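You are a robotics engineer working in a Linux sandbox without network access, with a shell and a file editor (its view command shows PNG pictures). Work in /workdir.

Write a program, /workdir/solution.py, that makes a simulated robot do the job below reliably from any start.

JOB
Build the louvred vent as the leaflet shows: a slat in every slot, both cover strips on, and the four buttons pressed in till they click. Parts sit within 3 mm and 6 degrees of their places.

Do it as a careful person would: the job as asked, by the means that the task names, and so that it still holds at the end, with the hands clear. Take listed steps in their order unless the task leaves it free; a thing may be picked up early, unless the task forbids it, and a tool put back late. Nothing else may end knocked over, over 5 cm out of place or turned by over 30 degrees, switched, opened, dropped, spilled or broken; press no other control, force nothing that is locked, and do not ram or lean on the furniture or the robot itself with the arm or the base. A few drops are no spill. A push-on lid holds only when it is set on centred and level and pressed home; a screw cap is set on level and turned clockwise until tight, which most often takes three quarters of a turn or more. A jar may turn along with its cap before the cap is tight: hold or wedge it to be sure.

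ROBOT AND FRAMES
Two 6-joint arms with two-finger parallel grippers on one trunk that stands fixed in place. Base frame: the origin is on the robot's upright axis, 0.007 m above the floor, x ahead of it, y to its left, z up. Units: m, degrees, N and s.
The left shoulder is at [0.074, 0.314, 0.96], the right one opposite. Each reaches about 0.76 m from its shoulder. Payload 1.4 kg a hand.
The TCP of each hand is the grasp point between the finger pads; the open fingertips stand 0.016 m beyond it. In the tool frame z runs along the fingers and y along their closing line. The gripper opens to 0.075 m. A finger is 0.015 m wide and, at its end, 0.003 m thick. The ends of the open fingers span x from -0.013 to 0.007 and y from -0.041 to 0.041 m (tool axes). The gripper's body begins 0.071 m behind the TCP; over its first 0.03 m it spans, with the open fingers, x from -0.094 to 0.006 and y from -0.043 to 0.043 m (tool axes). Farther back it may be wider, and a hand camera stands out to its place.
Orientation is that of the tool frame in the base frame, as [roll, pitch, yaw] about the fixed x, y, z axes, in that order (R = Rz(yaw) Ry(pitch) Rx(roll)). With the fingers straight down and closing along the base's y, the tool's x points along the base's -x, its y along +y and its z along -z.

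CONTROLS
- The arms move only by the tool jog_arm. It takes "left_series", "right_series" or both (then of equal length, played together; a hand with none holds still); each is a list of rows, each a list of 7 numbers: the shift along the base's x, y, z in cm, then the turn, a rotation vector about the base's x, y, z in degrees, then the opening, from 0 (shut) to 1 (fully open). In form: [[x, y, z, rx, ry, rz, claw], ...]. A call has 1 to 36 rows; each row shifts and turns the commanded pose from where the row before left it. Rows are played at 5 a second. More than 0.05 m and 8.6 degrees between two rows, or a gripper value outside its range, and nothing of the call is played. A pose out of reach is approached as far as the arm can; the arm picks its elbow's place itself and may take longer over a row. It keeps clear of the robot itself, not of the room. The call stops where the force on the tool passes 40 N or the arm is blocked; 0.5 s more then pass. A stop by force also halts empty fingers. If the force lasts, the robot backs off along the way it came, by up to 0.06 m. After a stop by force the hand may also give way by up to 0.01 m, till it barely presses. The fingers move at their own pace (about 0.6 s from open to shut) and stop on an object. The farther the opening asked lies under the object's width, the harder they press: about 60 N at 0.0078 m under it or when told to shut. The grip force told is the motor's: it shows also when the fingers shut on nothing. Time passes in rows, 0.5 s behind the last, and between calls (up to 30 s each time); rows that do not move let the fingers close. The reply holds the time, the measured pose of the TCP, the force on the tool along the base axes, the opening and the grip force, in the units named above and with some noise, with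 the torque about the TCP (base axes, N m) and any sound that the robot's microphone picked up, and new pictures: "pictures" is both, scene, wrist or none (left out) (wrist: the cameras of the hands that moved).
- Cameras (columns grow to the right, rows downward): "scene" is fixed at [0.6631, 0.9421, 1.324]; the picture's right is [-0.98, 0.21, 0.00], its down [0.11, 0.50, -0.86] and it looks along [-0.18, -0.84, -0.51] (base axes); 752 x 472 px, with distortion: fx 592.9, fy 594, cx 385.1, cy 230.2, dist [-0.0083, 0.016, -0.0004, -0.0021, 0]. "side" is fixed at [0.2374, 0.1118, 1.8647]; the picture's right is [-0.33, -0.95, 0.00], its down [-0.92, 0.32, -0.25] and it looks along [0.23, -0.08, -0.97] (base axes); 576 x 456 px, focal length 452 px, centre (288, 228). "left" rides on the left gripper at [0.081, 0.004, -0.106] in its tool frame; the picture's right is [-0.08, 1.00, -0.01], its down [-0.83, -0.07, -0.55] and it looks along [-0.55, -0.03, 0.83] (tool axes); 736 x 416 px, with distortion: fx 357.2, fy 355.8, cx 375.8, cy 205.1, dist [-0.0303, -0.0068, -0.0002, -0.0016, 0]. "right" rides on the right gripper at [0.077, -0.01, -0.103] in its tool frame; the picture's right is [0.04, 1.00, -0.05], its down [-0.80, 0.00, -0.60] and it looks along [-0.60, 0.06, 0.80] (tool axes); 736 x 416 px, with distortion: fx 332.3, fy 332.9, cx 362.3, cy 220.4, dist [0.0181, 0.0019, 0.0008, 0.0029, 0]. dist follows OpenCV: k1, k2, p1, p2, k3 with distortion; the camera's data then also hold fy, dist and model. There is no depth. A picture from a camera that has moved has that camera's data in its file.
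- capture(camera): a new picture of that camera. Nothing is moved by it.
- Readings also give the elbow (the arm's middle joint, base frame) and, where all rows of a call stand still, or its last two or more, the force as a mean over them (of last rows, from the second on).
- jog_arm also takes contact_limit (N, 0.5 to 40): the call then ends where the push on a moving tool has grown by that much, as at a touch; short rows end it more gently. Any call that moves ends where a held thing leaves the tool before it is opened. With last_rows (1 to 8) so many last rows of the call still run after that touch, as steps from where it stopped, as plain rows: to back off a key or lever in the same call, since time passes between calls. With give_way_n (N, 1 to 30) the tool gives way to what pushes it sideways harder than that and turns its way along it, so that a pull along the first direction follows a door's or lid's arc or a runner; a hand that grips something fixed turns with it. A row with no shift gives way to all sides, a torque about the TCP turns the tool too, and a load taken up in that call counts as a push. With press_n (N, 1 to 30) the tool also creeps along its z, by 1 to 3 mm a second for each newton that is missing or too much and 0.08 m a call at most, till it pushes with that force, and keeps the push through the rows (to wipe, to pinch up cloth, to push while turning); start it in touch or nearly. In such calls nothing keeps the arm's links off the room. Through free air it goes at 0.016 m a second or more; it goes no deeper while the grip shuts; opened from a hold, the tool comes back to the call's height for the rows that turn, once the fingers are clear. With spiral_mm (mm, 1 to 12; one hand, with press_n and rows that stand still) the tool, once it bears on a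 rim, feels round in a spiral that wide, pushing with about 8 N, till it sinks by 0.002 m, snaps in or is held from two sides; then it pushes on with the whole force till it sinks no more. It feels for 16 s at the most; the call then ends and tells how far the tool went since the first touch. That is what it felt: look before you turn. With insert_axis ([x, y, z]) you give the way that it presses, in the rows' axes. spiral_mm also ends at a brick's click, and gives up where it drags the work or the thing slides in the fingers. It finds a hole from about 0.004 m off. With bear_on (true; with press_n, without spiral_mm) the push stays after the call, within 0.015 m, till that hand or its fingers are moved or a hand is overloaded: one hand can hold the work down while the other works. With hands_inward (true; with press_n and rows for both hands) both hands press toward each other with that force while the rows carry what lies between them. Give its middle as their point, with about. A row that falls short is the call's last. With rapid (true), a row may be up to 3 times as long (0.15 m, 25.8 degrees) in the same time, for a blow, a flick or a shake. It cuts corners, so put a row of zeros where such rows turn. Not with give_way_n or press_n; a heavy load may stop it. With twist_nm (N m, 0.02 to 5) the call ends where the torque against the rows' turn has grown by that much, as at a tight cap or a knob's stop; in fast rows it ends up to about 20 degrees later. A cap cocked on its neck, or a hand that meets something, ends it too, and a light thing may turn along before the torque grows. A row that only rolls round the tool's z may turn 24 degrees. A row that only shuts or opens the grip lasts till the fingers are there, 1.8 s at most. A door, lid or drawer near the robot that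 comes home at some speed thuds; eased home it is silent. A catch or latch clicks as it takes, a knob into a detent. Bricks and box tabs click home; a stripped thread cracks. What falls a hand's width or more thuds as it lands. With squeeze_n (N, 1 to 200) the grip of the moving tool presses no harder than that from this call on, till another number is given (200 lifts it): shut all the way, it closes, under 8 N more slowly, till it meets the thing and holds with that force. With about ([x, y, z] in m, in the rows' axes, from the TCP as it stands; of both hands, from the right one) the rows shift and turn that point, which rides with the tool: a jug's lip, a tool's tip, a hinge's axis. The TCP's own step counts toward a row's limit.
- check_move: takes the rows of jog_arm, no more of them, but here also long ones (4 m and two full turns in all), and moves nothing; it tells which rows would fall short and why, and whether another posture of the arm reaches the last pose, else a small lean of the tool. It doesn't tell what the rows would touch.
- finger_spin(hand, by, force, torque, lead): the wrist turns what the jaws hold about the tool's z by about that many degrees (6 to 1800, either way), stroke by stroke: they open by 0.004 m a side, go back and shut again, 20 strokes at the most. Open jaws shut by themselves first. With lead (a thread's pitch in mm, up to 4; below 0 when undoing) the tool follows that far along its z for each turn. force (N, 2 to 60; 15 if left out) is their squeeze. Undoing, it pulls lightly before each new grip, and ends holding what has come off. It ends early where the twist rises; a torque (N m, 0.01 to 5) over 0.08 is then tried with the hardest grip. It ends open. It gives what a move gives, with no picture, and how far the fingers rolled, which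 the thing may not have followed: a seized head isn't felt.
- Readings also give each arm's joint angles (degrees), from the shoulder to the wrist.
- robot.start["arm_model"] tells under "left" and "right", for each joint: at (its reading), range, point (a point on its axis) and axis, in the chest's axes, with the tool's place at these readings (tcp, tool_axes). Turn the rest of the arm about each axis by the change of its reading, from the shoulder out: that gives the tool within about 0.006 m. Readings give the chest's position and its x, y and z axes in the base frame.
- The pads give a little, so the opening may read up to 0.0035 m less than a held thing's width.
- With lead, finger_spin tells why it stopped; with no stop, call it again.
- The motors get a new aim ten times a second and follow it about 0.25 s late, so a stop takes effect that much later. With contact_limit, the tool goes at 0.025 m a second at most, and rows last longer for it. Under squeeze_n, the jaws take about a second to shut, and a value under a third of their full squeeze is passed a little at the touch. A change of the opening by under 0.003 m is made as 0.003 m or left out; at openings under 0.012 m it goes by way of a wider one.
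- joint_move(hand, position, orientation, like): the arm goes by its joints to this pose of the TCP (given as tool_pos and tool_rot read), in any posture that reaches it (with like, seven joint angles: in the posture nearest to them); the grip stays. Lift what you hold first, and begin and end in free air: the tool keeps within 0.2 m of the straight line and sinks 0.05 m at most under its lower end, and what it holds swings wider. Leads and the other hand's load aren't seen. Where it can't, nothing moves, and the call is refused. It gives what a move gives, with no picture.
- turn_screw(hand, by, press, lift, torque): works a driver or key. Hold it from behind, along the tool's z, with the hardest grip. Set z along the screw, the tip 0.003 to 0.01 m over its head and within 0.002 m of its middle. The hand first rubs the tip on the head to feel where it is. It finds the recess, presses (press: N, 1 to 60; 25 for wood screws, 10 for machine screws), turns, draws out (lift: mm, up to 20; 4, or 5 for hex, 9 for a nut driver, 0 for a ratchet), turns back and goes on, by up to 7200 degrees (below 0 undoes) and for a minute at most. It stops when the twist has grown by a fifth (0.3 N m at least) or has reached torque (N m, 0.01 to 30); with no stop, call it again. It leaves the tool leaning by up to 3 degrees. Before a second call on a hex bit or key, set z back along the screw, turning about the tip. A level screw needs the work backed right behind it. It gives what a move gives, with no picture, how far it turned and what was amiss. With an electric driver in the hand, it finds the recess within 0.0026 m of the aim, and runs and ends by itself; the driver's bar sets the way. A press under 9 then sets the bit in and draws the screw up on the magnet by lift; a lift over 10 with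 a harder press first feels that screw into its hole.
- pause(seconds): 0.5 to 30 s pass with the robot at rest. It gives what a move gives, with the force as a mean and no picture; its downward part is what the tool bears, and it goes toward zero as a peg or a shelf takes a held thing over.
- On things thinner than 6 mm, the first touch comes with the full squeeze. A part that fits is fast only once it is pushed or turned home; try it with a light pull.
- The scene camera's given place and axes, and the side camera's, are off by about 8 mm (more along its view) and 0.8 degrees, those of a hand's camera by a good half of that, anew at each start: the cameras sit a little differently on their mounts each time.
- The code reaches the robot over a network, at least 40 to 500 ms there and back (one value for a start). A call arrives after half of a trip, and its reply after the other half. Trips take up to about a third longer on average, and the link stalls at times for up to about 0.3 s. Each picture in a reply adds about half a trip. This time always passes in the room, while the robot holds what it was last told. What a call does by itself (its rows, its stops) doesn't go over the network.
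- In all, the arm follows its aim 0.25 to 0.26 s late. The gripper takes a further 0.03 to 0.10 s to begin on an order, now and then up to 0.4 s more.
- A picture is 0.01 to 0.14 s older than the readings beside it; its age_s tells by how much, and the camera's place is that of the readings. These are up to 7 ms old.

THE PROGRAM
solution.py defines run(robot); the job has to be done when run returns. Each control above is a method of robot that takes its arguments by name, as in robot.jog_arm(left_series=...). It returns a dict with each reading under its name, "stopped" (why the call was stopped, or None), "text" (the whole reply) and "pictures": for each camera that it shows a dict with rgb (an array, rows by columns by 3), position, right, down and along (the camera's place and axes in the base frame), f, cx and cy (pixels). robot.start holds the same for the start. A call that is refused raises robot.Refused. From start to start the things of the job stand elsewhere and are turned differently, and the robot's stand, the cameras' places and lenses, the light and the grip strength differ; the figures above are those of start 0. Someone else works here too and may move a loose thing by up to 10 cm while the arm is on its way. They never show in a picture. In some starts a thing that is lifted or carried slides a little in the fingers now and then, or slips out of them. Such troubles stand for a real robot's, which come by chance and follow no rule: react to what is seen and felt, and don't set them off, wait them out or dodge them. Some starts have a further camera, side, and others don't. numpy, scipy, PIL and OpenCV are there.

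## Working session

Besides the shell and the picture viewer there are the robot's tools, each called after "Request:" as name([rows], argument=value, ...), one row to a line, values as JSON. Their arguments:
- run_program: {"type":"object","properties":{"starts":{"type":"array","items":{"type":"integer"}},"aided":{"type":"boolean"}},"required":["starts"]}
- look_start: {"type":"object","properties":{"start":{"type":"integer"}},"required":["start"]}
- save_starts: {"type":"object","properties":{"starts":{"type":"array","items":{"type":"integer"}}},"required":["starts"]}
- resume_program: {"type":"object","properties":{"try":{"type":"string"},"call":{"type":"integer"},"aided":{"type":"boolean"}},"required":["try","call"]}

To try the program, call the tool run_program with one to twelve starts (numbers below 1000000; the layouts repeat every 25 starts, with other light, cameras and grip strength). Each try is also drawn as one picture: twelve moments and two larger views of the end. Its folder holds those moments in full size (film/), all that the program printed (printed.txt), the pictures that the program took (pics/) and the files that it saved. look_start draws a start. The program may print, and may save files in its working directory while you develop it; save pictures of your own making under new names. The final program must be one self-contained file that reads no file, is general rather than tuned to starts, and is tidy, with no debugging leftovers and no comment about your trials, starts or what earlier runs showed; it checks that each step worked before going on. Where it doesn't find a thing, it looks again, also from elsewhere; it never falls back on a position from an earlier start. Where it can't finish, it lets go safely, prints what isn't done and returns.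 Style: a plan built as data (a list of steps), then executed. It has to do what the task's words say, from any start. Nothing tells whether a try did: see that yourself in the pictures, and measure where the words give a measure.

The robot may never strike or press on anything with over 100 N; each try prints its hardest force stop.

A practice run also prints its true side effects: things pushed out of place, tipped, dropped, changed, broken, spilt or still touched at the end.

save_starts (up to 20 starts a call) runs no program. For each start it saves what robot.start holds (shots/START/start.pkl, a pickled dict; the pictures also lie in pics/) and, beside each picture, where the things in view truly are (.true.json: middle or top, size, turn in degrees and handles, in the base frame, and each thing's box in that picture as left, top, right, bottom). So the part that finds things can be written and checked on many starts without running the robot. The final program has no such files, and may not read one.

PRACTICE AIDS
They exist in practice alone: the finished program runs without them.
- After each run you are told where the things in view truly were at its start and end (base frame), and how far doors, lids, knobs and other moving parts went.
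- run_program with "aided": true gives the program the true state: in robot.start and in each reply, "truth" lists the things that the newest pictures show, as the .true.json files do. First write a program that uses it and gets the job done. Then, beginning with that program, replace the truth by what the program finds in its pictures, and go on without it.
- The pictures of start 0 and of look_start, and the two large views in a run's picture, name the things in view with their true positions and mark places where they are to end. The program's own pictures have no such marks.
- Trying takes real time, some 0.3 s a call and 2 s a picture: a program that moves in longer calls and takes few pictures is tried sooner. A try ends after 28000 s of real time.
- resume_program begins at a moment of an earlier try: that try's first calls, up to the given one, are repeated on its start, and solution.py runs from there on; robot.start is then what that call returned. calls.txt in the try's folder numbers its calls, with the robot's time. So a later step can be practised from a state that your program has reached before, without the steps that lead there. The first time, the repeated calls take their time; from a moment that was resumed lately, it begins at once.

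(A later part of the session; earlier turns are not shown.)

```bash
cd /workdir && cat dev/src/a_head.py dev/src/b_solids.py dev/src/c_parts.py
```

```text
"""Builds the louvred vent: seven slats, two cover strips, four buttons.

All places are measured with the hand cameras by fitting solid models of the
parts to the edges in the pictures. The arms are soft, so every part is led
home by touch, with light pushes against the faces that guide it.
"""
import collections
import itertools
import re

import cv2
import numpy as np
from scipy.spatial import ConvexHull
from scipy.spatial.transform import Rotation

MM = 0.001
DEG = np.pi / 180
X, Y, Z = np.eye(3)


# ---------------------------------------------------------------- poses

def unit(v):
    return v / np.linalg.norm(v, axis=-1, keepdims=True)


def rot(vector):
    return cv2.Rodrigues(np.asarray(vector, float))[0]


def rotvec(matrix):
    axis = (matrix - matrix.T)[[2, 0, 1], [1, 2, 0]] / 2
    sine, cosine = np.linalg.norm(axis), (np.trace(matrix) - 1) / 2
    if cosine < -0.9:
        return Rotation.from_matrix(matrix).as_rotvec()
    return axis * np.arctan2(sine, cosine) / max(sine, 1e-12)


def squared(axes):
    """The rotation nearest to three rounded axes."""
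    return Rotation.from_matrix(np.array(axes).T).as_matrix()


def pose(position=(0, 0, 0), rotation=None):
    t = np.eye(4)
    t[:3, 3] = position
    if rotation is not None:
        t[:3, :3] = rotation
    return t


def inv(t):
    return pose(-t[:3, :3].T @ t[:3, 3], t[:3, :3].T)


def carry(t, points):
    return np.asarray(points, float) @ t[:3, :3].T + t[:3, 3]


def nudge(t, twist):
    """The pose shifted by twist[:3] and turned in place by twist[3:]."""
    return pose(t[:3, 3] + twist[:3], rot(twist[3:]) @ t[:3, :3])


def offset(t, origin):
    """The twist that nudges origin to t."""
    return np.r_[t[:3, 3] - origin[:3, 3], rotvec(t[:3, :3] @ origin[:3, :3].T)]


def cross_matrix(v):
    return np.array([[0, -v[2], v[1]], [v[2], 0, -v[0]], [-v[1], v[0], 0]])


def spread(shift_mm, turn_deg, axes=None):
    """Covariance of a twist from its deviations along and about three axes."""
    s = np.r_[np.ones(3) * shift_mm * MM, np.ones(3) * turn_deg * DEG]
    both = np.kron(np.eye(2), np.eye(3) if axes is None else axes)
    return both @ np.diag(s ** 2) @ both.T


# ---------------------------------------------------------------- solid models

NOTHING, BOARD, RED, COVER, PALE, BEECH, TABLE, HOLE, ROBOT, FINGER = range(10)


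class Solid:
    """A convex piece, given by its corners in mm."""

    def __init__(self, corners, material, rounded=False):
        self.corners = np.array(corners, float) * MM
        self.material = material
        self.middle = self.corners.mean(axis=0)
        self.radius = np.linalg.norm(self.corners - self.middle, axis=1).max()
        hull = ConvexHull(self.corners)
        _, first, face = np.unique(np.round(hull.equations, 5) + 0.0, axis=0,
                                   return_index=True, return_inverse=True)
        self.planes = hull.equations[first]
        self.edges = []
        for i, (simplex, neighbours) in enumerate(zip(hull.simplices, hull.neighbors)):
            for k, j in enumerate(neighbours):
                a, b = self.planes[face[i], :3], self.planes[face[j], :3]
                if i < j and a @ b < 0.99999:
                    outline_only = material == FINGER or rounded and a @ b > 0.6
                    self.edges.append((*self.corners[np.delete(simplex, k)], a, b, outline_only))


def box(xs, ys, zs, material):
    return Solid([(x, y, z) for x in xs for y in ys for z in zs], material)


def lathe(x, y, profile, material, sides=16):
    """A turned piece about an upright axis; profile lists (radius, height)."""
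    angles = np.arange(sides) * 2 * np.pi / sides
    return Solid([(x + r * np.cos(a), y + r * np.sin(a), z) for r, z in profile for a in angles],
                 material, rounded=True)


def hole(x, y, z, radius):
    return lathe(x, y, [(radius, z - 0.03), (radius, z + 0.03)], HOLE)


def clipped(polygon, *limits):
    """The part of a convex polygon where normal . point <= level for all limits."""
    for normal, level in limits:
        points, polygon = np.array(polygon, float), []
        for p, q in zip(points, np.roll(points, -1, axis=0)):
            a, b = p @ normal - level, q @ normal - level
            if a <= 0:
                polygon.append(p)
            if a * b < 0:
                polygon.append(p + (q - p) * a / (a - b))
    return polygon


def along_edges(solids, spacing):
    """Rows of: a point on an edge, the step to the next, the two faces' normals, outline only."""
    rows = []
    for solid in solids:
        for p, q, a, b, outline_only in solid.edges:
            count = max(1, int(round(np.linalg.norm(q - p) / spacing)))
            rows += [np.r_[p + (q - p) * (i + 0.5) / count, (q - p) / count, a, b, outline_only]
                     for i in range(count)]
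    return np.array(rows).reshape(-1, 13)


class Shape:
    """Solids that move together, with points along their edges."""

    def __init__(self, solids, spacing=2 * MM):
        self.solids = solids
        rows = along_edges([s for s in solids if s.material not in (ROBOT, TABLE)], spacing)
        self.points, self.steps, self.side_a, self.side_b = np.split(rows[:, :12], 4, axis=1)
        self.soft = rows[:, 12] > 0
        self.hard = [s for s in solids if s.material != HOLE]
        feelers = np.concatenate([s.corners for s in self.hard] + [along_edges(self.hard, 5 * MM)[:, :3]])
        self.feelers = feelers[np.unique(np.round(feelers / (2 * MM)), axis=0, return_index=True)[1]]
        self.middles = np.array([s.middle for s in self.hard])
        self.radii = np.array([s.radius for s in self.hard])


class Body:
    """A shape at a place; with a covariance, the fit may move it."""

    def __init__(self, shape, place=None, covariance=None):
        self.shape = shape
        self.place = np.eye(4) if place is None else place
        self.covariance = covariance


def cast(bodies, eye, rays):
    """First hits of unit rays: distance, material, normal and index of the body."""
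    count = len(rays)
    depth = np.full(count, 9.0)
    material = np.zeros(count, int)
    normal = np.zeros((count, 3))
    owner = np.full(count, -1)
    for index, body in enumerate(bodies):
        turn = body.place[:3, :3]
        origin, local = carry(inv(body.place), eye), rays @ turn
        for solid in body.shape.solids:
            towards = unit(solid.corners - origin)
            axis = unit(towards.mean(axis=0))
            cone = (towards @ axis).min()
            near = np.flatnonzero(local @ axis >= cone) if cone > 0 else np.arange(count)
            if not len(near):
                continue
            slope = local[near] @ solid.planes[:, :3].T + 1e-12
            t = -(solid.planes[:, :3] @ origin + solid.planes[:, 3]) / slope
            entries = np.where(slope < 0, t, -9)
            entry = entries.max(axis=1)
            hit = (entry <= np.where(slope > 0, t, 9).min(axis=1)) & (entry > 0) & (entry < depth[near])
            near = near[hit]
            depth[near], material[near], owner[near] = entry[hit], solid.material, index
            normal[near] = solid.planes[entries[hit].argmax(axis=1), :3] @ turn.T
    return depth, material, normal, owner



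def clearance(some, others, enough=0.03):
    """About how far two groups of bodies are apart; below zero they overlap."""
    for a, b in [(a, b) for a in some for b in others]:
        for probe, target in ((a, b), (b, a)):
            points = carry(inv(target.place) @ probe.place, probe.shape.feelers)
            shape = target.shape
            outside = np.maximum(points.min(axis=0) - shape.middles, shape.middles - points.max(axis=0))
            for i in np.flatnonzero(np.linalg.norm(np.maximum(outside, 0), axis=1) - shape.radii < enough):
                planes = shape.hard[i].planes
                enough = min(enough, (points @ planes[:, :3].T + planes[:, 3]).max(axis=1).min())
    return enough

# ---------------------------------------------------------------- the kit
# Sizes in mm. The jig's axes: origin on the board under the frame's middle,
# x along the slats away from the robot, y to the left, z up.

PIXEL_CENTRE = 0.5
FRAME_TOP = 41.8
TABLE_TOP = -7.0
SLOT_ANGLE = 49.5 * DEG
SLOT_DOWN = np.array([0, np.cos(SLOT_ANGLE), -np.sin(SLOT_ANGLE)])
SLOT_FACE = np.array([0, np.sin(SLOT_ANGLE), np.cos(SLOT_ANGLE)])
SLOT_MIDDLES = [np.array([0, 32.0 * k - 0.2, 22.7]) for k in range(-3, 4)]
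SLAT_SIZE = np.array([148.6, 6.4, 41.4])
STRIP_SIZE = np.array([29.8, 276.0, 9.6])
RAIL_X, PIN_Y, BUTTON_Y = 82.0, 55.0, 118.0
BUTTON_HEAD, BUTTON_STEM, BUTTON_TOP = 16.0, 20.0, 12.7
FINGERTIP = np.array([7.0, 0.0, 16.0])     # the fingers' front corner, in the tool's axes
SIGHT = np.array([-np.sin(18 * DEG), 0, np.cos(18 * DEG)])     # a hand camera's clearest line, in the tool's axes
FIELD = np.array([0.85, 0.47])


def frame_solids():
    face, down = SLOT_FACE[1:], SLOT_DOWN[1:]
    outline = [(-138, 0), (138, 0), (138, FRAME_TOP), (-138, FRAME_TOP)]
    walls = [middle[1:] @ face for middle in SLOT_MIDDLES] + [1e3]
    teeth = [clipped(outline, (face, walls[0] - 3.85))]
    for k, middle in enumerate(SLOT_MIDDLES):
        lower, upper = walls[k] - 3.85, walls[k] + 3.85
        lip = (upper - FRAME_TOP * face[1]) / face[0] + 2.3
        teeth.append(clipped(outline, (-face, -upper), (face, walls[k + 1] - 3.85), ((-1, 0), -lip)))
        teeth.append(clipped(outline, (face, upper), (-face, -lower), (-down, -(middle[1:] @ down + 21))))
    solids = []
    for s in (-1, 1):
        solids.append(box((s * 75.1, s * 95), (-138, 138), (0, FRAME_TOP), RED))
        solids.append(box((-67.1, 67.1), (s * 118.2, s * 138), (0, FRAME_TOP), RED))
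        solids += [Solid([(s * x, y, z) for x in (67.1, 75.1) for y, z in tooth], RED) for tooth in teeth]
        for t in (-1, 1):
            solids.append(hole(s * RAIL_X, t * BUTTON_Y, FRAME_TOP, 4.3))
            pin = [(3, FRAME_TOP), (3, FRAME_TOP + 5.3), (1.2, FRAME_TOP + 9.3)]
            solids.append(lathe(s * RAIL_X, t * PIN_Y, pin, BEECH, 12))
    return solids


def jig_solids():
    solids = [box((-170, 149.5), (-400, 400), (-0.2, 0), BOARD),
              box((-170, 149.5), (-400, 400), (TABLE_TOP, -0.2), TABLE),
              box((-220, 220), (-460, 460), (-40, TABLE_TOP), TABLE),
              box((-99.5, 79.5), (-366, -338.6), (0, 24), PALE)]
    for s in (-1, 1):
        solids += [box((s * 69.8, s * 107.5), (t * 112.8, t * 150.5), (0, 7.8), PALE) for t in (-1, 1)]
        solids.append(box((s * 43.1, s * 56.9), (167.5, 388.5), (0, 19.4), PALE))
        solids.append(box((s * 90 - 15, s * 90 - 5), (-295, -178), (0, 7.8), PALE))
    return solids


def strip_solids():
    x, y, z = STRIP_SIZE / 2
    return [box((-x, x), (-y, y), (-z, z), COVER)] + [
        hole(0, t * along, s * z, radius) for s in (-1, 1) for t in (-1, 1)
        for along, radius in ((BUTTON_Y, 4.55), (PIN_Y, 3.3))]


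def button_solids():
    """A button about the middle of its head's underside, stem down."""
    head = [(8, 0), (8, 6.5), (7.4, 9), (6, 11.2), (3.5, BUTTON_TOP)]
    stem = [(4, 0), (4, 3 - BUTTON_STEM), (3.3, 1 - BUTTON_STEM), (2, -BUTTON_STEM)]
    return [lathe(0, 0, head, BEECH, 20), lathe(0, 0, stem, BEECH, 12)]


def finger_solids(side, material, margin):
    """A finger of the shut gripper, in the tool's axes."""
    sections = [[(x + margin * dx, side * (y + margin * dy), z + margin * (z > 0))
                 for x, y, dx, dy in ((7, inner, 1, -1), (7, outer, 1, 1), (back, inner, -1, -1),
                                      (back, inner + thickness, -1, 1))]
                for z, inner, outer, back, thickness in ((16, 0, 2.7, -4.3, 1.5), (-11, 1.2, 7.6, -33.6, 1.5),
                                                         (-42, 0.5, 20.5, -62, 1.5), (-72, 0, 28, -94, 20))]
    return [Solid(a + b, material) for a, b in zip(sections, sections[1:])]


def palm_solids():
    camera = [(x, y, z) for x, z in ((101, -92), (60, -118), (114, -113), (76, -141)) for y in (-26, 26)]
    return [box((-96, 8), (-45, 45), (-135, -69), ROBOT), box((-80, -8), (-36, 36), (-260, -135), ROBOT),
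            box((0, 76), (-22, 22), (-160, -122), ROBOT), Solid(camera, ROBOT)]


FRAME = Shape(frame_solids())
JIG = Shape(jig_solids())
BACKDROP = Shape([box((215, 400), (-250, 250), (-40, 20), TABLE), box((260, 400), (-250, 250), (20, 300), TABLE)])
SLAT = Shape([box(*np.outer(SLAT_SIZE / 2, (-1, 1)), PALE)])
STRIP = Shape(strip_solids())
BUTTON = Shape(button_solids(), 1 * MM)
PALM = Shape(palm_solids())
JAWS = [Shape(finger_solids(side, ROBOT, 1.0)) for side in (-1, 1)]
FINGERTIPS = [Shape(finger_solids(side, FINGER, 0.0)[:2]) for side in (-1, 1)]
FINGER_ROOTS = Shape([box((-100, 12), (-90, 90), (-80, -36), ROBOT)])


RACK_PLACES = [pose(np.array([0, 182.2 + 32 * k, 26.8]) * MM) for k in range(7)]
BLOCK_PLACES = [pose(np.array([x, -352.3, 24]) * MM) for x in (-85, -35, 15, 65)]
STRIP_STORE = np.array([0, -240, 13]) * MM
SLOT_PLACES = [pose(middle * MM, np.c_[X, SLOT_FACE, -SLOT_DOWN]) for middle in SLOT_MIDDLES]
STRIP_PLACES = [pose(np.array([x, 0, FRAME_TOP + STRIP_SIZE[2] / 2]) * MM) for x in (RAIL_X, -RAIL_X)]
BUTTON_PLACES = [pose(np.array([x, y, FRAME_TOP + STRIP_SIZE[2]]) * MM)
                 for x in (RAIL_X, -RAIL_X) for y in (BUTTON_Y, -BUTTON_Y)]
HALF_TURNS = [np.eye(4)] + [pose(rotation=rot(axis * np.pi)) for axis in (X, Y, Z)]


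class Kind:
    """A kind of loose part and its seats in the vent, with beads (x, y, z, radius) that fill it.

    Turned by lying it has its length along x; tilts says how far it may pitch and roll from there.
    """

    def __init__(self, name, shape, size, seats, tint, beads, lying, tilts):
        self.name, self.shape, self.size, self.seats, self.tint = name, shape, np.array(size) * MM, seats, tint
        self.beads, self.lying, self.tilts = np.array(beads) * MM, rot(lying * np.pi / 2), np.radians(tilts)

    def apart(self, one, other):
        """How far the part's points move from one place to another; a turn that changes nothing doesn't count."""
        if self.shape is BUTTON:
            return np.linalg.norm(carry(one, self.beads[-4:, :3]) - carry(other, self.beads[-4:, :3]), axis=1).max()
        corners = self.shape.solids[0].corners
        return min(np.linalg.norm(carry(one @ turn, corners) - carry(other, corners), axis=1).max()
                   for turn in HALF_TURNS)


def beads_in(size):
    radius = size.min() / 2
    return [(*middle, radius) for middle in itertools.product(
        *(np.linspace(radius - side / 2, side / 2 - radius, int(np.ceil(side / 10))) for side in size))]


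BUTTON_BEADS = [(x, y, 4, 4) for x in (-3, 3) for y in (-3, 3)] + [(0, 0, z, 4) for z in (9, -4, -10, -16)]
SLATS = Kind("slat", SLAT, SLAT_SIZE, SLOT_PLACES, PALE, beads_in(SLAT_SIZE), X, (15, 50))
STRIPS = Kind("strip", STRIP, STRIP_SIZE, STRIP_PLACES, RED, beads_in(STRIP_SIZE), Z, (8, 20))
BUTTONS = Kind("button", BUTTON, [BUTTON_HEAD] * 3, BUTTON_PLACES, PALE, BUTTON_BEADS, Y, (60, 1))


def gripper(tool, gap, fingers=JAWS):
    return [Body(shape, tool @ pose(Y * side * gap / 2)) for side, shape in zip((-1, 1), fingers)] + [Body(PALM, tool)]
```

```bash
cd /workdir && cat dev/src/d_vision.py dev/src/d_wsearch.py
```

```text
# ---------------------------------------------------------------- pictures

BOLD_REACH = 22     # a wider search heeds only the outlines of frame and board


# Usual look of each material: log brightness, log red/green, log green/blue.
LOOKS = np.array([[0.5, 0.2, 0.2], [0.0, 0.2, 0.08], [0.28, 0.55, 0.08], [0.28, 0.52, 0.1], [0.77, 0.16, 0.2],
                  [0.85, 0.26, 0.24], [0.85, 0.19, 0.28], [-0.6, 0.4, 0.08], [0.0, 0.1, 0.05], [-0.4, 0.05, -0.05]])
SCATTER = np.array([0.5, 0.11, 0.12])


def looks_of(rgb):
    r, g, b = np.moveaxis(np.asarray(rgb, np.float32) + 6, -1, 0)
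    return np.stack([np.log(r + g + b), np.log(r / g), np.log(g / b)], axis=-1)


def camera_pose(picture):
    return pose(picture["position"], squared([picture["right"], picture["down"], picture["along"]]))


class Palette:
    """How the materials look to one camera; it learns that from the views that were fitted."""

    def __init__(self):
        self.looks, self.doubt = LOOKS.copy(), np.zeros_like(LOOKS)
        self.doubt[[NOTHING, ROBOT]] = 0.25, 0.15, 0.15
        self.doubt[[RED, COVER, BEECH, TABLE, HOLE]] = 0.0, 0.03, 0.1
        self.samples = {material: [] for material in (RED, COVER, PALE, BEECH, TABLE)}

    def learn(self, view, bodies):
        pixels = view.grid(5).reshape(-1, 2)
        _, material, normal, _ = view.trace(bodies, view.rays(pixels))
        looks, material = looks_of(view.colours(pixels)), material * (normal[:, 2] > 0.5)
        if np.sum(material == BOARD) < 200:
            return
        board = np.median(looks[material == BOARD], axis=0)
        for each, samples in self.samples.items():
            if np.sum(material == each) > 20:
                samples.append(np.median(looks[material == each], axis=0) - board)
                self.looks[each], self.doubt[each] = LOOKS[BOARD] + np.median(samples, axis=0), 0.0


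class View:
    """A picture, the place of its camera, and the robot's parts that hide some of it."""

    def __init__(self, picture, palette, place, covariance=None, screens=()):
        self.palette = palette
        self.image = cv2.GaussianBlur(picture["rgb"].astype(np.float32), (0, 0), 0.6)
        self.focal = np.array([picture["f"], picture.get("fy", picture["f"])])
        self.centre = np.array([picture["cx"], picture["cy"]]) - PIXEL_CENTRE
        self.dist = np.array(picture.get("dist", np.zeros(5)), float)
        self.size = np.array(self.image.shape[1::-1])
        self.place, self.covariance = place, covariance
        self.screens = list(screens)

    def project(self, points):
        """Pixels of points; those behind or far beside the camera land outside."""
        local = (np.asarray(points) - self.place[:3, 3]) @ self.place[:3, :3]
        x, y = np.moveaxis(np.clip(local[..., :2] / np.maximum(local[..., 2:], 1e-4), -1.5, 1.5), -1, 0)
        k1, k2, p1, p2, k3 = self.dist
        r = np.minimum(x * x + y * y, 2.0)
        gain = 1 + r * (k1 + r * (k2 + r * k3))
        bent = np.stack([x * gain + 2 * p1 * x * y + p2 * (r + 2 * x * x),
                         y * gain + p1 * (r + 2 * y * y) + 2 * p2 * x * y], axis=-1)
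        return np.where(local[..., 2:] > 0.01, bent * self.focal + self.centre, -1e3)

    def rays(self, pixels):
        flat = (np.asarray(pixels, float).reshape(-1, 1, 2) - self.centre) / self.focal
        flat = cv2.undistortPoints(flat, np.eye(3), self.dist)[:, 0]
        return unit(np.c_[flat, np.ones(len(flat))]) @ self.place[:3, :3].T

    def inside(self, pixels, margin=3):
        return np.all((pixels >= margin) & (pixels <= self.size - 1 - margin), axis=-1)

    def colours(self, pixels):
        grid = np.asarray(pixels, np.float32)
        flat = grid.reshape(len(grid), -1, 2)
        seen = cv2.remap(self.image, flat, None, cv2.INTER_LINEAR, borderMode=cv2.BORDER_REPLICATE)
        return seen.reshape(grid.shape[:-1] + (3,))

    def trace(self, bodies, rays):
        screens = [Body(s.shape, self.place @ s.place) for s in self.screens]
        return cast(list(bodies) + screens, self.place[:3, 3], rays)

    def grid(self, step):
        return np.stack(np.meshgrid(*(np.arange(0, n, step) + (step - 1) / 2 for n in self.size)), axis=-1)

    def expected(self, bodies, step=4):
        """Pictures of the material that each pixel should show, and of its distance."""
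        grid = self.grid(step)
        depth, material, _, _ = self.trace(bodies, self.rays(grid))
        return [np.kron(v.reshape(grid.shape[:2]), np.ones((step, step), int))[:self.size[1], :self.size[0]]
                for v in (material, depth)]


class Edges:
    """The models' edges that a view should show, and the steps of colour found across them."""

    def __init__(self, view, bodies, reach):
        self.view, self.reach = view, reach
        eye = view.place[:3, 3]
        parts = [self.facing(view, body, index) for index, body in enumerate(bodies)]
        local, points, across, owner = (np.concatenate(p) for p in zip(*parts))
        self.count = len(points)
        if not self.count:
            return
        pixels = view.project(points)
        probes = np.concatenate([pixels + across * s for s in (-1.0, 1.0, -3.0, 3.0)])
        rays = np.concatenate([unit(points - eye), view.rays(probes)])
        depth, material, normal, _ = (a.reshape((5, len(points)) + a.shape[1:])
                                      for a in view.trace(bodies, rays))
        distance = np.linalg.norm(points - eye, axis=1)
        clear = (depth[0] > distance - 0.5 * MM) & np.all((material != ROBOT) | (depth > distance), axis=0)
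        differs = (material[1] != material[2]) | (np.sum(normal[1] * normal[2], axis=1) < 0.75)
        plain = (material[1] == material[3]) & (material[2] == material[4])
        keep = clear & differs & plain
        if reach > BOLD_REACH:
            keep &= (material[1] != material[2]) & ~np.isin(material[1:3], (PALE, BEECH, HOLE)).any(axis=0)
        self.local, self.owner, self.across = local[keep], owner[keep], across[keep]
        self.pixels, self.materials = pixels[keep], material[1:3, keep]
        self.count = int(keep.sum())
        if self.count:
            self.search()

    @staticmethod
    def facing(view, body, index):
        shape = body.shape
        sight = carry(inv(body.place), view.place[:3, 3]) - shape.points
        a, b = np.sum(sight * shape.side_a, axis=1) > 0, np.sum(sight * shape.side_b, axis=1) > 0
        front = np.flatnonzero(np.where(shape.soft, a != b, a | b))
        pixels = view.project(carry(body.place, shape.points[front]))
        step = view.project(carry(body.place, (shape.points + shape.steps)[front])) - pixels
        length = np.linalg.norm(step, axis=1)
        keep = view.inside(pixels, 5) & (front * 0.618034 % 1 < length / 4) & (length < 100)
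        local = shape.points[front[keep]]
        across = step[keep, ::-1] * [-1, 1] / length[keep, None]
        return local, carry(body.place, local), across, np.full(len(local), index)

    def search(self):
        """Scores every offset across each edge by how well its step of colour fits."""
        steps = np.arange(-self.reach - 3, self.reach + 4)
        line = self.pixels[:, None] + steps[:, None] * self.across[:, None]
        along = 1.3 * self.across[:, None, ::-1] * [1, -1]
        profile = sum(self.view.colours(line + along * t) for t in (-1, 0, 1)) / 3
        slope = np.linalg.norm(profile[:, 2:] - profile[:, :-2], axis=2)[:, 1:-1]
        before, here, after = slope[:, :-2], slope[:, 1:-1], slope[:, 2:]
        one, other = (profile[:, :-6] + profile[:, 1:-5]) / 2, (profile[:, 6:] + profile[:, 5:-1]) / 2
        change = looks_of(other) - looks_of(one)
        palette, alike = self.view.palette, self.materials[0] == self.materials[1]
        wanted = np.diff(palette.looks[self.materials], axis=0)[0][:, None]
        doubt = (palette.doubt[self.materials].sum(axis=0) + np.outer(alike, [0.5, 0, 0]))[:, None]
        misfit = (change - wanted) / (SCATTER + 0.25 * np.abs(wanted) + doubt)
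        contrast = here / (0.05 * (one + other).mean(axis=2) + 4)
        score = np.exp(-0.5 * np.sum(misfit ** 2, axis=2)) * contrast ** 2 / (1 + contrast ** 2)
        score *= (here >= before) & (here > after) & self.view.inside(line[:, 3:-3], 1)
        score *= np.where(alike, 0.6, 1.0)[:, None]
        fine = 0.5 * (before - after) / np.minimum(before - 2 * here + after, -1e-6)
        best = np.argsort(-score, axis=1)[:, :5]
        self.profile = score
        self.scores = np.take_along_axis(score, best, axis=1)
        self.offsets = np.take_along_axis(steps[3:-3] + np.clip(fine, -0.5, 0.5), best, axis=1)

    def compare(self, bodies, sigma):
        """Weights, pixel errors, and the pixel motion for a shift of each edge point."""
        view = self.view
        points = np.empty_like(self.local)
        for index, body in enumerate(bodies):
            mine = self.owner == index
            points[mine] = carry(body.place, self.local[mine])
        moved = np.sum((view.project(points) - self.pixels) * self.across, axis=1)
        errors = self.offsets - moved[:, None]
        belief = self.scores * np.exp(-0.5 * (errors / sigma) ** 2)
        total = belief.sum(axis=1)
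        error = np.sum(belief * errors, axis=1) / (total + 1e-9)
        local = (points - view.place[:3, 3]) @ view.place[:3, :3]
        side = self.across * view.focal / local[:, 2:]
        motion = np.c_[side, -np.sum(side * local[:, :2], axis=1) / local[:, 2]] @ view.place[:3, :3].T
        return total / (total + 0.12), error, points, motion


class Fit:
    """Moves the views and bodies that have a covariance until the edges agree."""

    def __init__(self, views, bodies, reaches=(10, 5, 3), priors=None):
        self.views, self.bodies = views, bodies
        self.free = [v for v in views + bodies if v.covariance is not None]
        self.priors = priors or [v.place for v in self.free]
        for reach in reaches:
            self.edges = [e for e in (Edges(view, bodies, reach) for view in views) if e.count]
            for sigma in np.geomspace(reach * 0.5, max(0.7, reach * 0.15), 7):
                self.step(sigma)

    def step(self, sigma):
        size = 6 * len(self.free)
        normal, pull = np.zeros((size, size)), np.zeros(size)
        for edges in self.edges:
            weight, error, points, motion = edges.compare(self.bodies, sigma)
            rows = np.zeros((edges.count, size))
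            for i, item in enumerate(self.free):
                sign = -1.0 if item is edges.view else (
                    (edges.owner == self.bodies.index(item))[:, None] if item in self.bodies else 0.0)
                rows[:, 6 * i:6 * i + 6] = sign * np.c_[motion, np.cross(points - item.place[:3, 3], motion)]
            weight = weight / (1.5 + 0.4 * sigma) ** 2
            normal += rows.T @ (rows * weight[:, None])
            pull += rows.T @ (weight * error)
        self.information = normal.copy()
        for i, (item, prior) in enumerate(zip(self.free, self.priors)):
            part = slice(6 * i, 6 * i + 6)
            firmness = np.linalg.inv(item.covariance)
            normal[part, part] += firmness
            pull[part] += firmness @ offset(prior, item.place)
        self.covariance = np.linalg.inv(normal)
        for item, twist in zip(self.free, (self.covariance @ pull).reshape(-1, 6)):
            item.place = nudge(item.place, twist)

    def uncertainty(self, item):
        i = 6 * self.free.index(item)
        return self.covariance[i:i + 6, i:i + 6]

    def support(self, body=None, view=None):
        """How many edge points should show, and the share of them that was found."""
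        found = [np.zeros(0)]
        for edges in self.edges:
            if view in (None, edges.view):
                weight = edges.compare(self.bodies, 1.0)[0]
                found.append(weight if body is None else weight[edges.owner == self.bodies.index(body)])
        found = np.concatenate(found)
        return len(found), found.sum() / max(1, len(found))


def best_fit(views, bodies, reaches, tries, plenty=1.0):
    """The best of fits begun from scattered guesses; it stops early at a support of plenty."""
    free = [item for item in views + bodies if item.covariance is not None]
    priors = [item.place for item in free]
    chance, best = np.random.default_rng(0), None
    for attempt in range(tries):
        for item, prior in zip(free, priors):
            item.place = nudge(prior, chance.multivariate_normal(np.zeros(6), item.covariance) * (attempt > 0))
        fit = Fit(views, bodies, reaches, priors)
        merit = np.mean([fit.support(item if item in bodies else None, item if item in views else None)[1]
                         for item in [b for b in bodies if b in free] or views])
        if best is None or merit > best[0]:
            best = merit, fit, [item.place for item in free]
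        if merit >= plenty:
            break
    for item, place in zip(free, best[2]):
        item.place = place
    return best[1]


def sample(view, image, points, places):
    """An image's values at the points, for each of many places of them; NaN outside it."""
    world = np.einsum("pij,nj->pni", places[:, :3, :3], points) + places[:, None, :3, 3]
    pixels = view.project(world).astype(np.float32)
    return cv2.remap(image, pixels, None, cv2.INTER_NEAREST, borderValue=(np.nan,) * 4)


def level_places(xs, ys, z, yaws):
    return np.array([pose((x, y, z), turn) for turn in (rot(Z * yaw * DEG) for yaw in yaws) for x in xs for y in ys])


def guess_jig(view):
    """Likely places of the jig: a red frame on a dark board on a light table."""
    def ring(x, y, z, count):
        s = np.linspace(-1, 1, count)
        return [(a * x, b * y, z) for t in s for a, b in ((t, -1), (t, 1), (-1, t), (1, t))]

    frame = ring(84, 128, FRAME_TOP, 12)
    board = [(x, y, 0) for x in (-150, -125, 130) for y in np.linspace(-140, 380, 12)] + ring(20, 50, 0, 3)
    table = [(x - 10, y, z) for x, y, z in ring(182, 422, -10, 10)]
    wanted = np.repeat(LOOKS[[RED, BOARD, TABLE], :2], [len(frame), len(board), len(table)], axis=0)
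    image = looks_of(cv2.GaussianBlur(view.image, (0, 0), 2))[..., :2].copy()
    image[view.expected([])[0] == ROBOT] = np.nan
    places = level_places(np.arange(0.42, 0.7, 0.012), np.arange(-0.3, 0.3, 0.012), 0.75, np.arange(-24, 25, 3))
    seen = sample(view, image, np.array(frame + board + table) * MM, places)
    shown = np.isfinite(seen)
    count = shown.sum(axis=1, keepdims=True) + 1e-6
    a, b = (np.where(shown, v - np.where(shown, v, 0).sum(axis=1, keepdims=True) / count, 0) for v in (seen, wanted))
    match = (a * b).sum(axis=1) / np.sqrt((a * a).sum(axis=1) * (b * b).sum(axis=1) + 1e-6)
    marks = np.c_[places[:, :3, 3], 0.1 * places[:, :3, 0]]
    return places[best_apart(marks, match @ [0.4, 0.6] * count[:, 0, 0] ** 0.3, 5, 0.018)]


# ---------------------------------------------------------------- searching for loose parts

VOXEL = 4 * MM
SEARCHED = np.array([[-0.24, -0.5, -0.008], [0.24, 0.5, 0.08]])
TINTS = np.array([NOTHING, BOARD, RED, RED, PALE, PALE, PALE, BOARD, NOTHING, NOTHING])


def tints_seen(view, expected):
    """Each pixel's tint: dark board, red wood or light wood."""
    looks, palette = looks_of(cv2.GaussianBlur(view.image, (0, 0), 1.0)), view.palette
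    board = expected == BOARD
    if board.any():
        looks = looks - np.median(looks[board], axis=0) + LOOKS[BOARD]
    materials = [BOARD, RED, COVER, PALE, BEECH, TABLE]
    misfits = [np.sum(((looks - palette.looks[m]) / (SCATTER * (0.7, 1, 1) + palette.doubt[m])) ** 2, axis=-1)
               for m in materials]
    return TINTS[materials][np.argmin(misfits, axis=0)]


def evidence(view, bodies, tint, points):
    """For each point: above zero if the view shows the tint there unexpectedly, below if another."""
    expected, depth = view.expected(bodies)
    explained = cv2.dilate(np.isin(TINTS[expected], (tint, NOTHING)).astype(np.uint8), np.ones((5, 5))) > 0
    votes = np.where(tints_seen(view, expected) == tint, np.where(explained, 0.1, 1.0), -1.5)
    pixels = view.project(points)
    shown = np.flatnonzero(view.inside(pixels))
    columns, rows = np.rint(pixels[shown]).astype(int).T
    result = np.zeros(len(points))
    result[shown] = votes[rows, columns] * (np.linalg.norm(points[shown] - view.place[:3, 3], axis=1) < depth[rows, columns])
    return result


def guess_places(views, bodies, kind, count=4):
    """Places where a part could rest on the known bodies and explain what the views show, best first."""
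    axes = [np.arange(low, high, VOXEL) for low, high in SEARCHED.T]
    grid = np.stack(np.meshgrid(*axes, indexing="ij"), axis=-1)
    field = sum(evidence(view, bodies, kind.tint, grid.reshape(-1, 3)) for view in views).reshape(grid.shape[:3])
    sky = Z * 8.0
    rays = unit(grid[:, :, 0].reshape(-1, 3) - sky)
    ground = np.maximum(8.0 + cast(bodies, sky, rays)[0] * rays[:, 2], TABLE_TOP * MM).reshape(grid.shape[:2])

    def rest(trials):
        """Lowers each trial (x, y, yaw, pitch, roll) until it touches; gives scores, heights and rotations."""
        turns = Rotation.from_euler("ZYX", trials[:, 2:]).as_matrix() @ kind.lying
        beads = np.einsum("pij,nj->pni", turns, kind.beads[:, :3]) + np.c_[trials[:, :2], np.zeros(len(trials))][:, None]
        i, j = (np.clip(np.rint((beads[..., n] - axes[n][0]) / VOXEL).astype(int), 0, len(axes[n]) - 1) for n in (0, 1))
        heights = (ground[i, j] + kind.beads[:, 3] - beads[..., 2]).max(axis=1)
        k = np.clip(np.rint((beads[..., 2] + heights[:, None] - axes[2][0]) / VOXEL).astype(int), 0, len(axes[2]) - 1)
        return field[i, j, k].mean(axis=1) - 25 * (heights - ground[i, j].mean(axis=1)), heights, turns

    chance = np.random.default_rng(0)
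    low = (grid[..., 2] > ground[..., None]) & (grid[..., 2] < ground[..., None] + 0.035)
    appeal = np.maximum(field * low, 0).max(axis=2).ravel() ** 2 + 1e-9
    seeds = grid[:, :, 0, :2].reshape(-1, 2)[chance.choice(len(appeal), 20000, p=appeal / appeal.sum())]
    trials = np.c_[seeds, chance.uniform(-np.pi, np.pi, len(seeds)),
                   chance.normal(0, kind.tilts, (len(seeds), 2)) * (chance.random((len(seeds), 2)) < 0.4)]
    for size in (1.0, 0.7, 0.5, 0.3, 0.2, 0.1):
        trials = trials[best_apart(trials[:, :2], rest(trials)[0], 12, 0.03, 25)]
        jitter = chance.normal(0, 1, (12, len(trials), 5)) * (chance.random((12, len(trials), 5)) < 0.5)
        trials = np.r_[trials, (trials + jitter * size * [0.012, 0.012, 0.12, *kind.tilts / 2]).reshape(-1, 5)]
    scores, heights, turns = rest(trials)
    return [(scores[i], pose((*trials[i, :2], heights[i]), turns[i])) for i in best_apart(trials[:, :2], scores, count, 0.015)]


def best_apart(marks, scores, count, apart, each=1):
    """Indices of the best few in each of the best neighbourhoods."""
    left, chosen = np.argsort(-scores), []
    while len(left) and count:
        near = np.linalg.norm(marks[left] - marks[left[0]], axis=1) < apart
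        chosen, left, count = chosen + list(left[near][:each]), left[~near], count - 1
    return chosen
```

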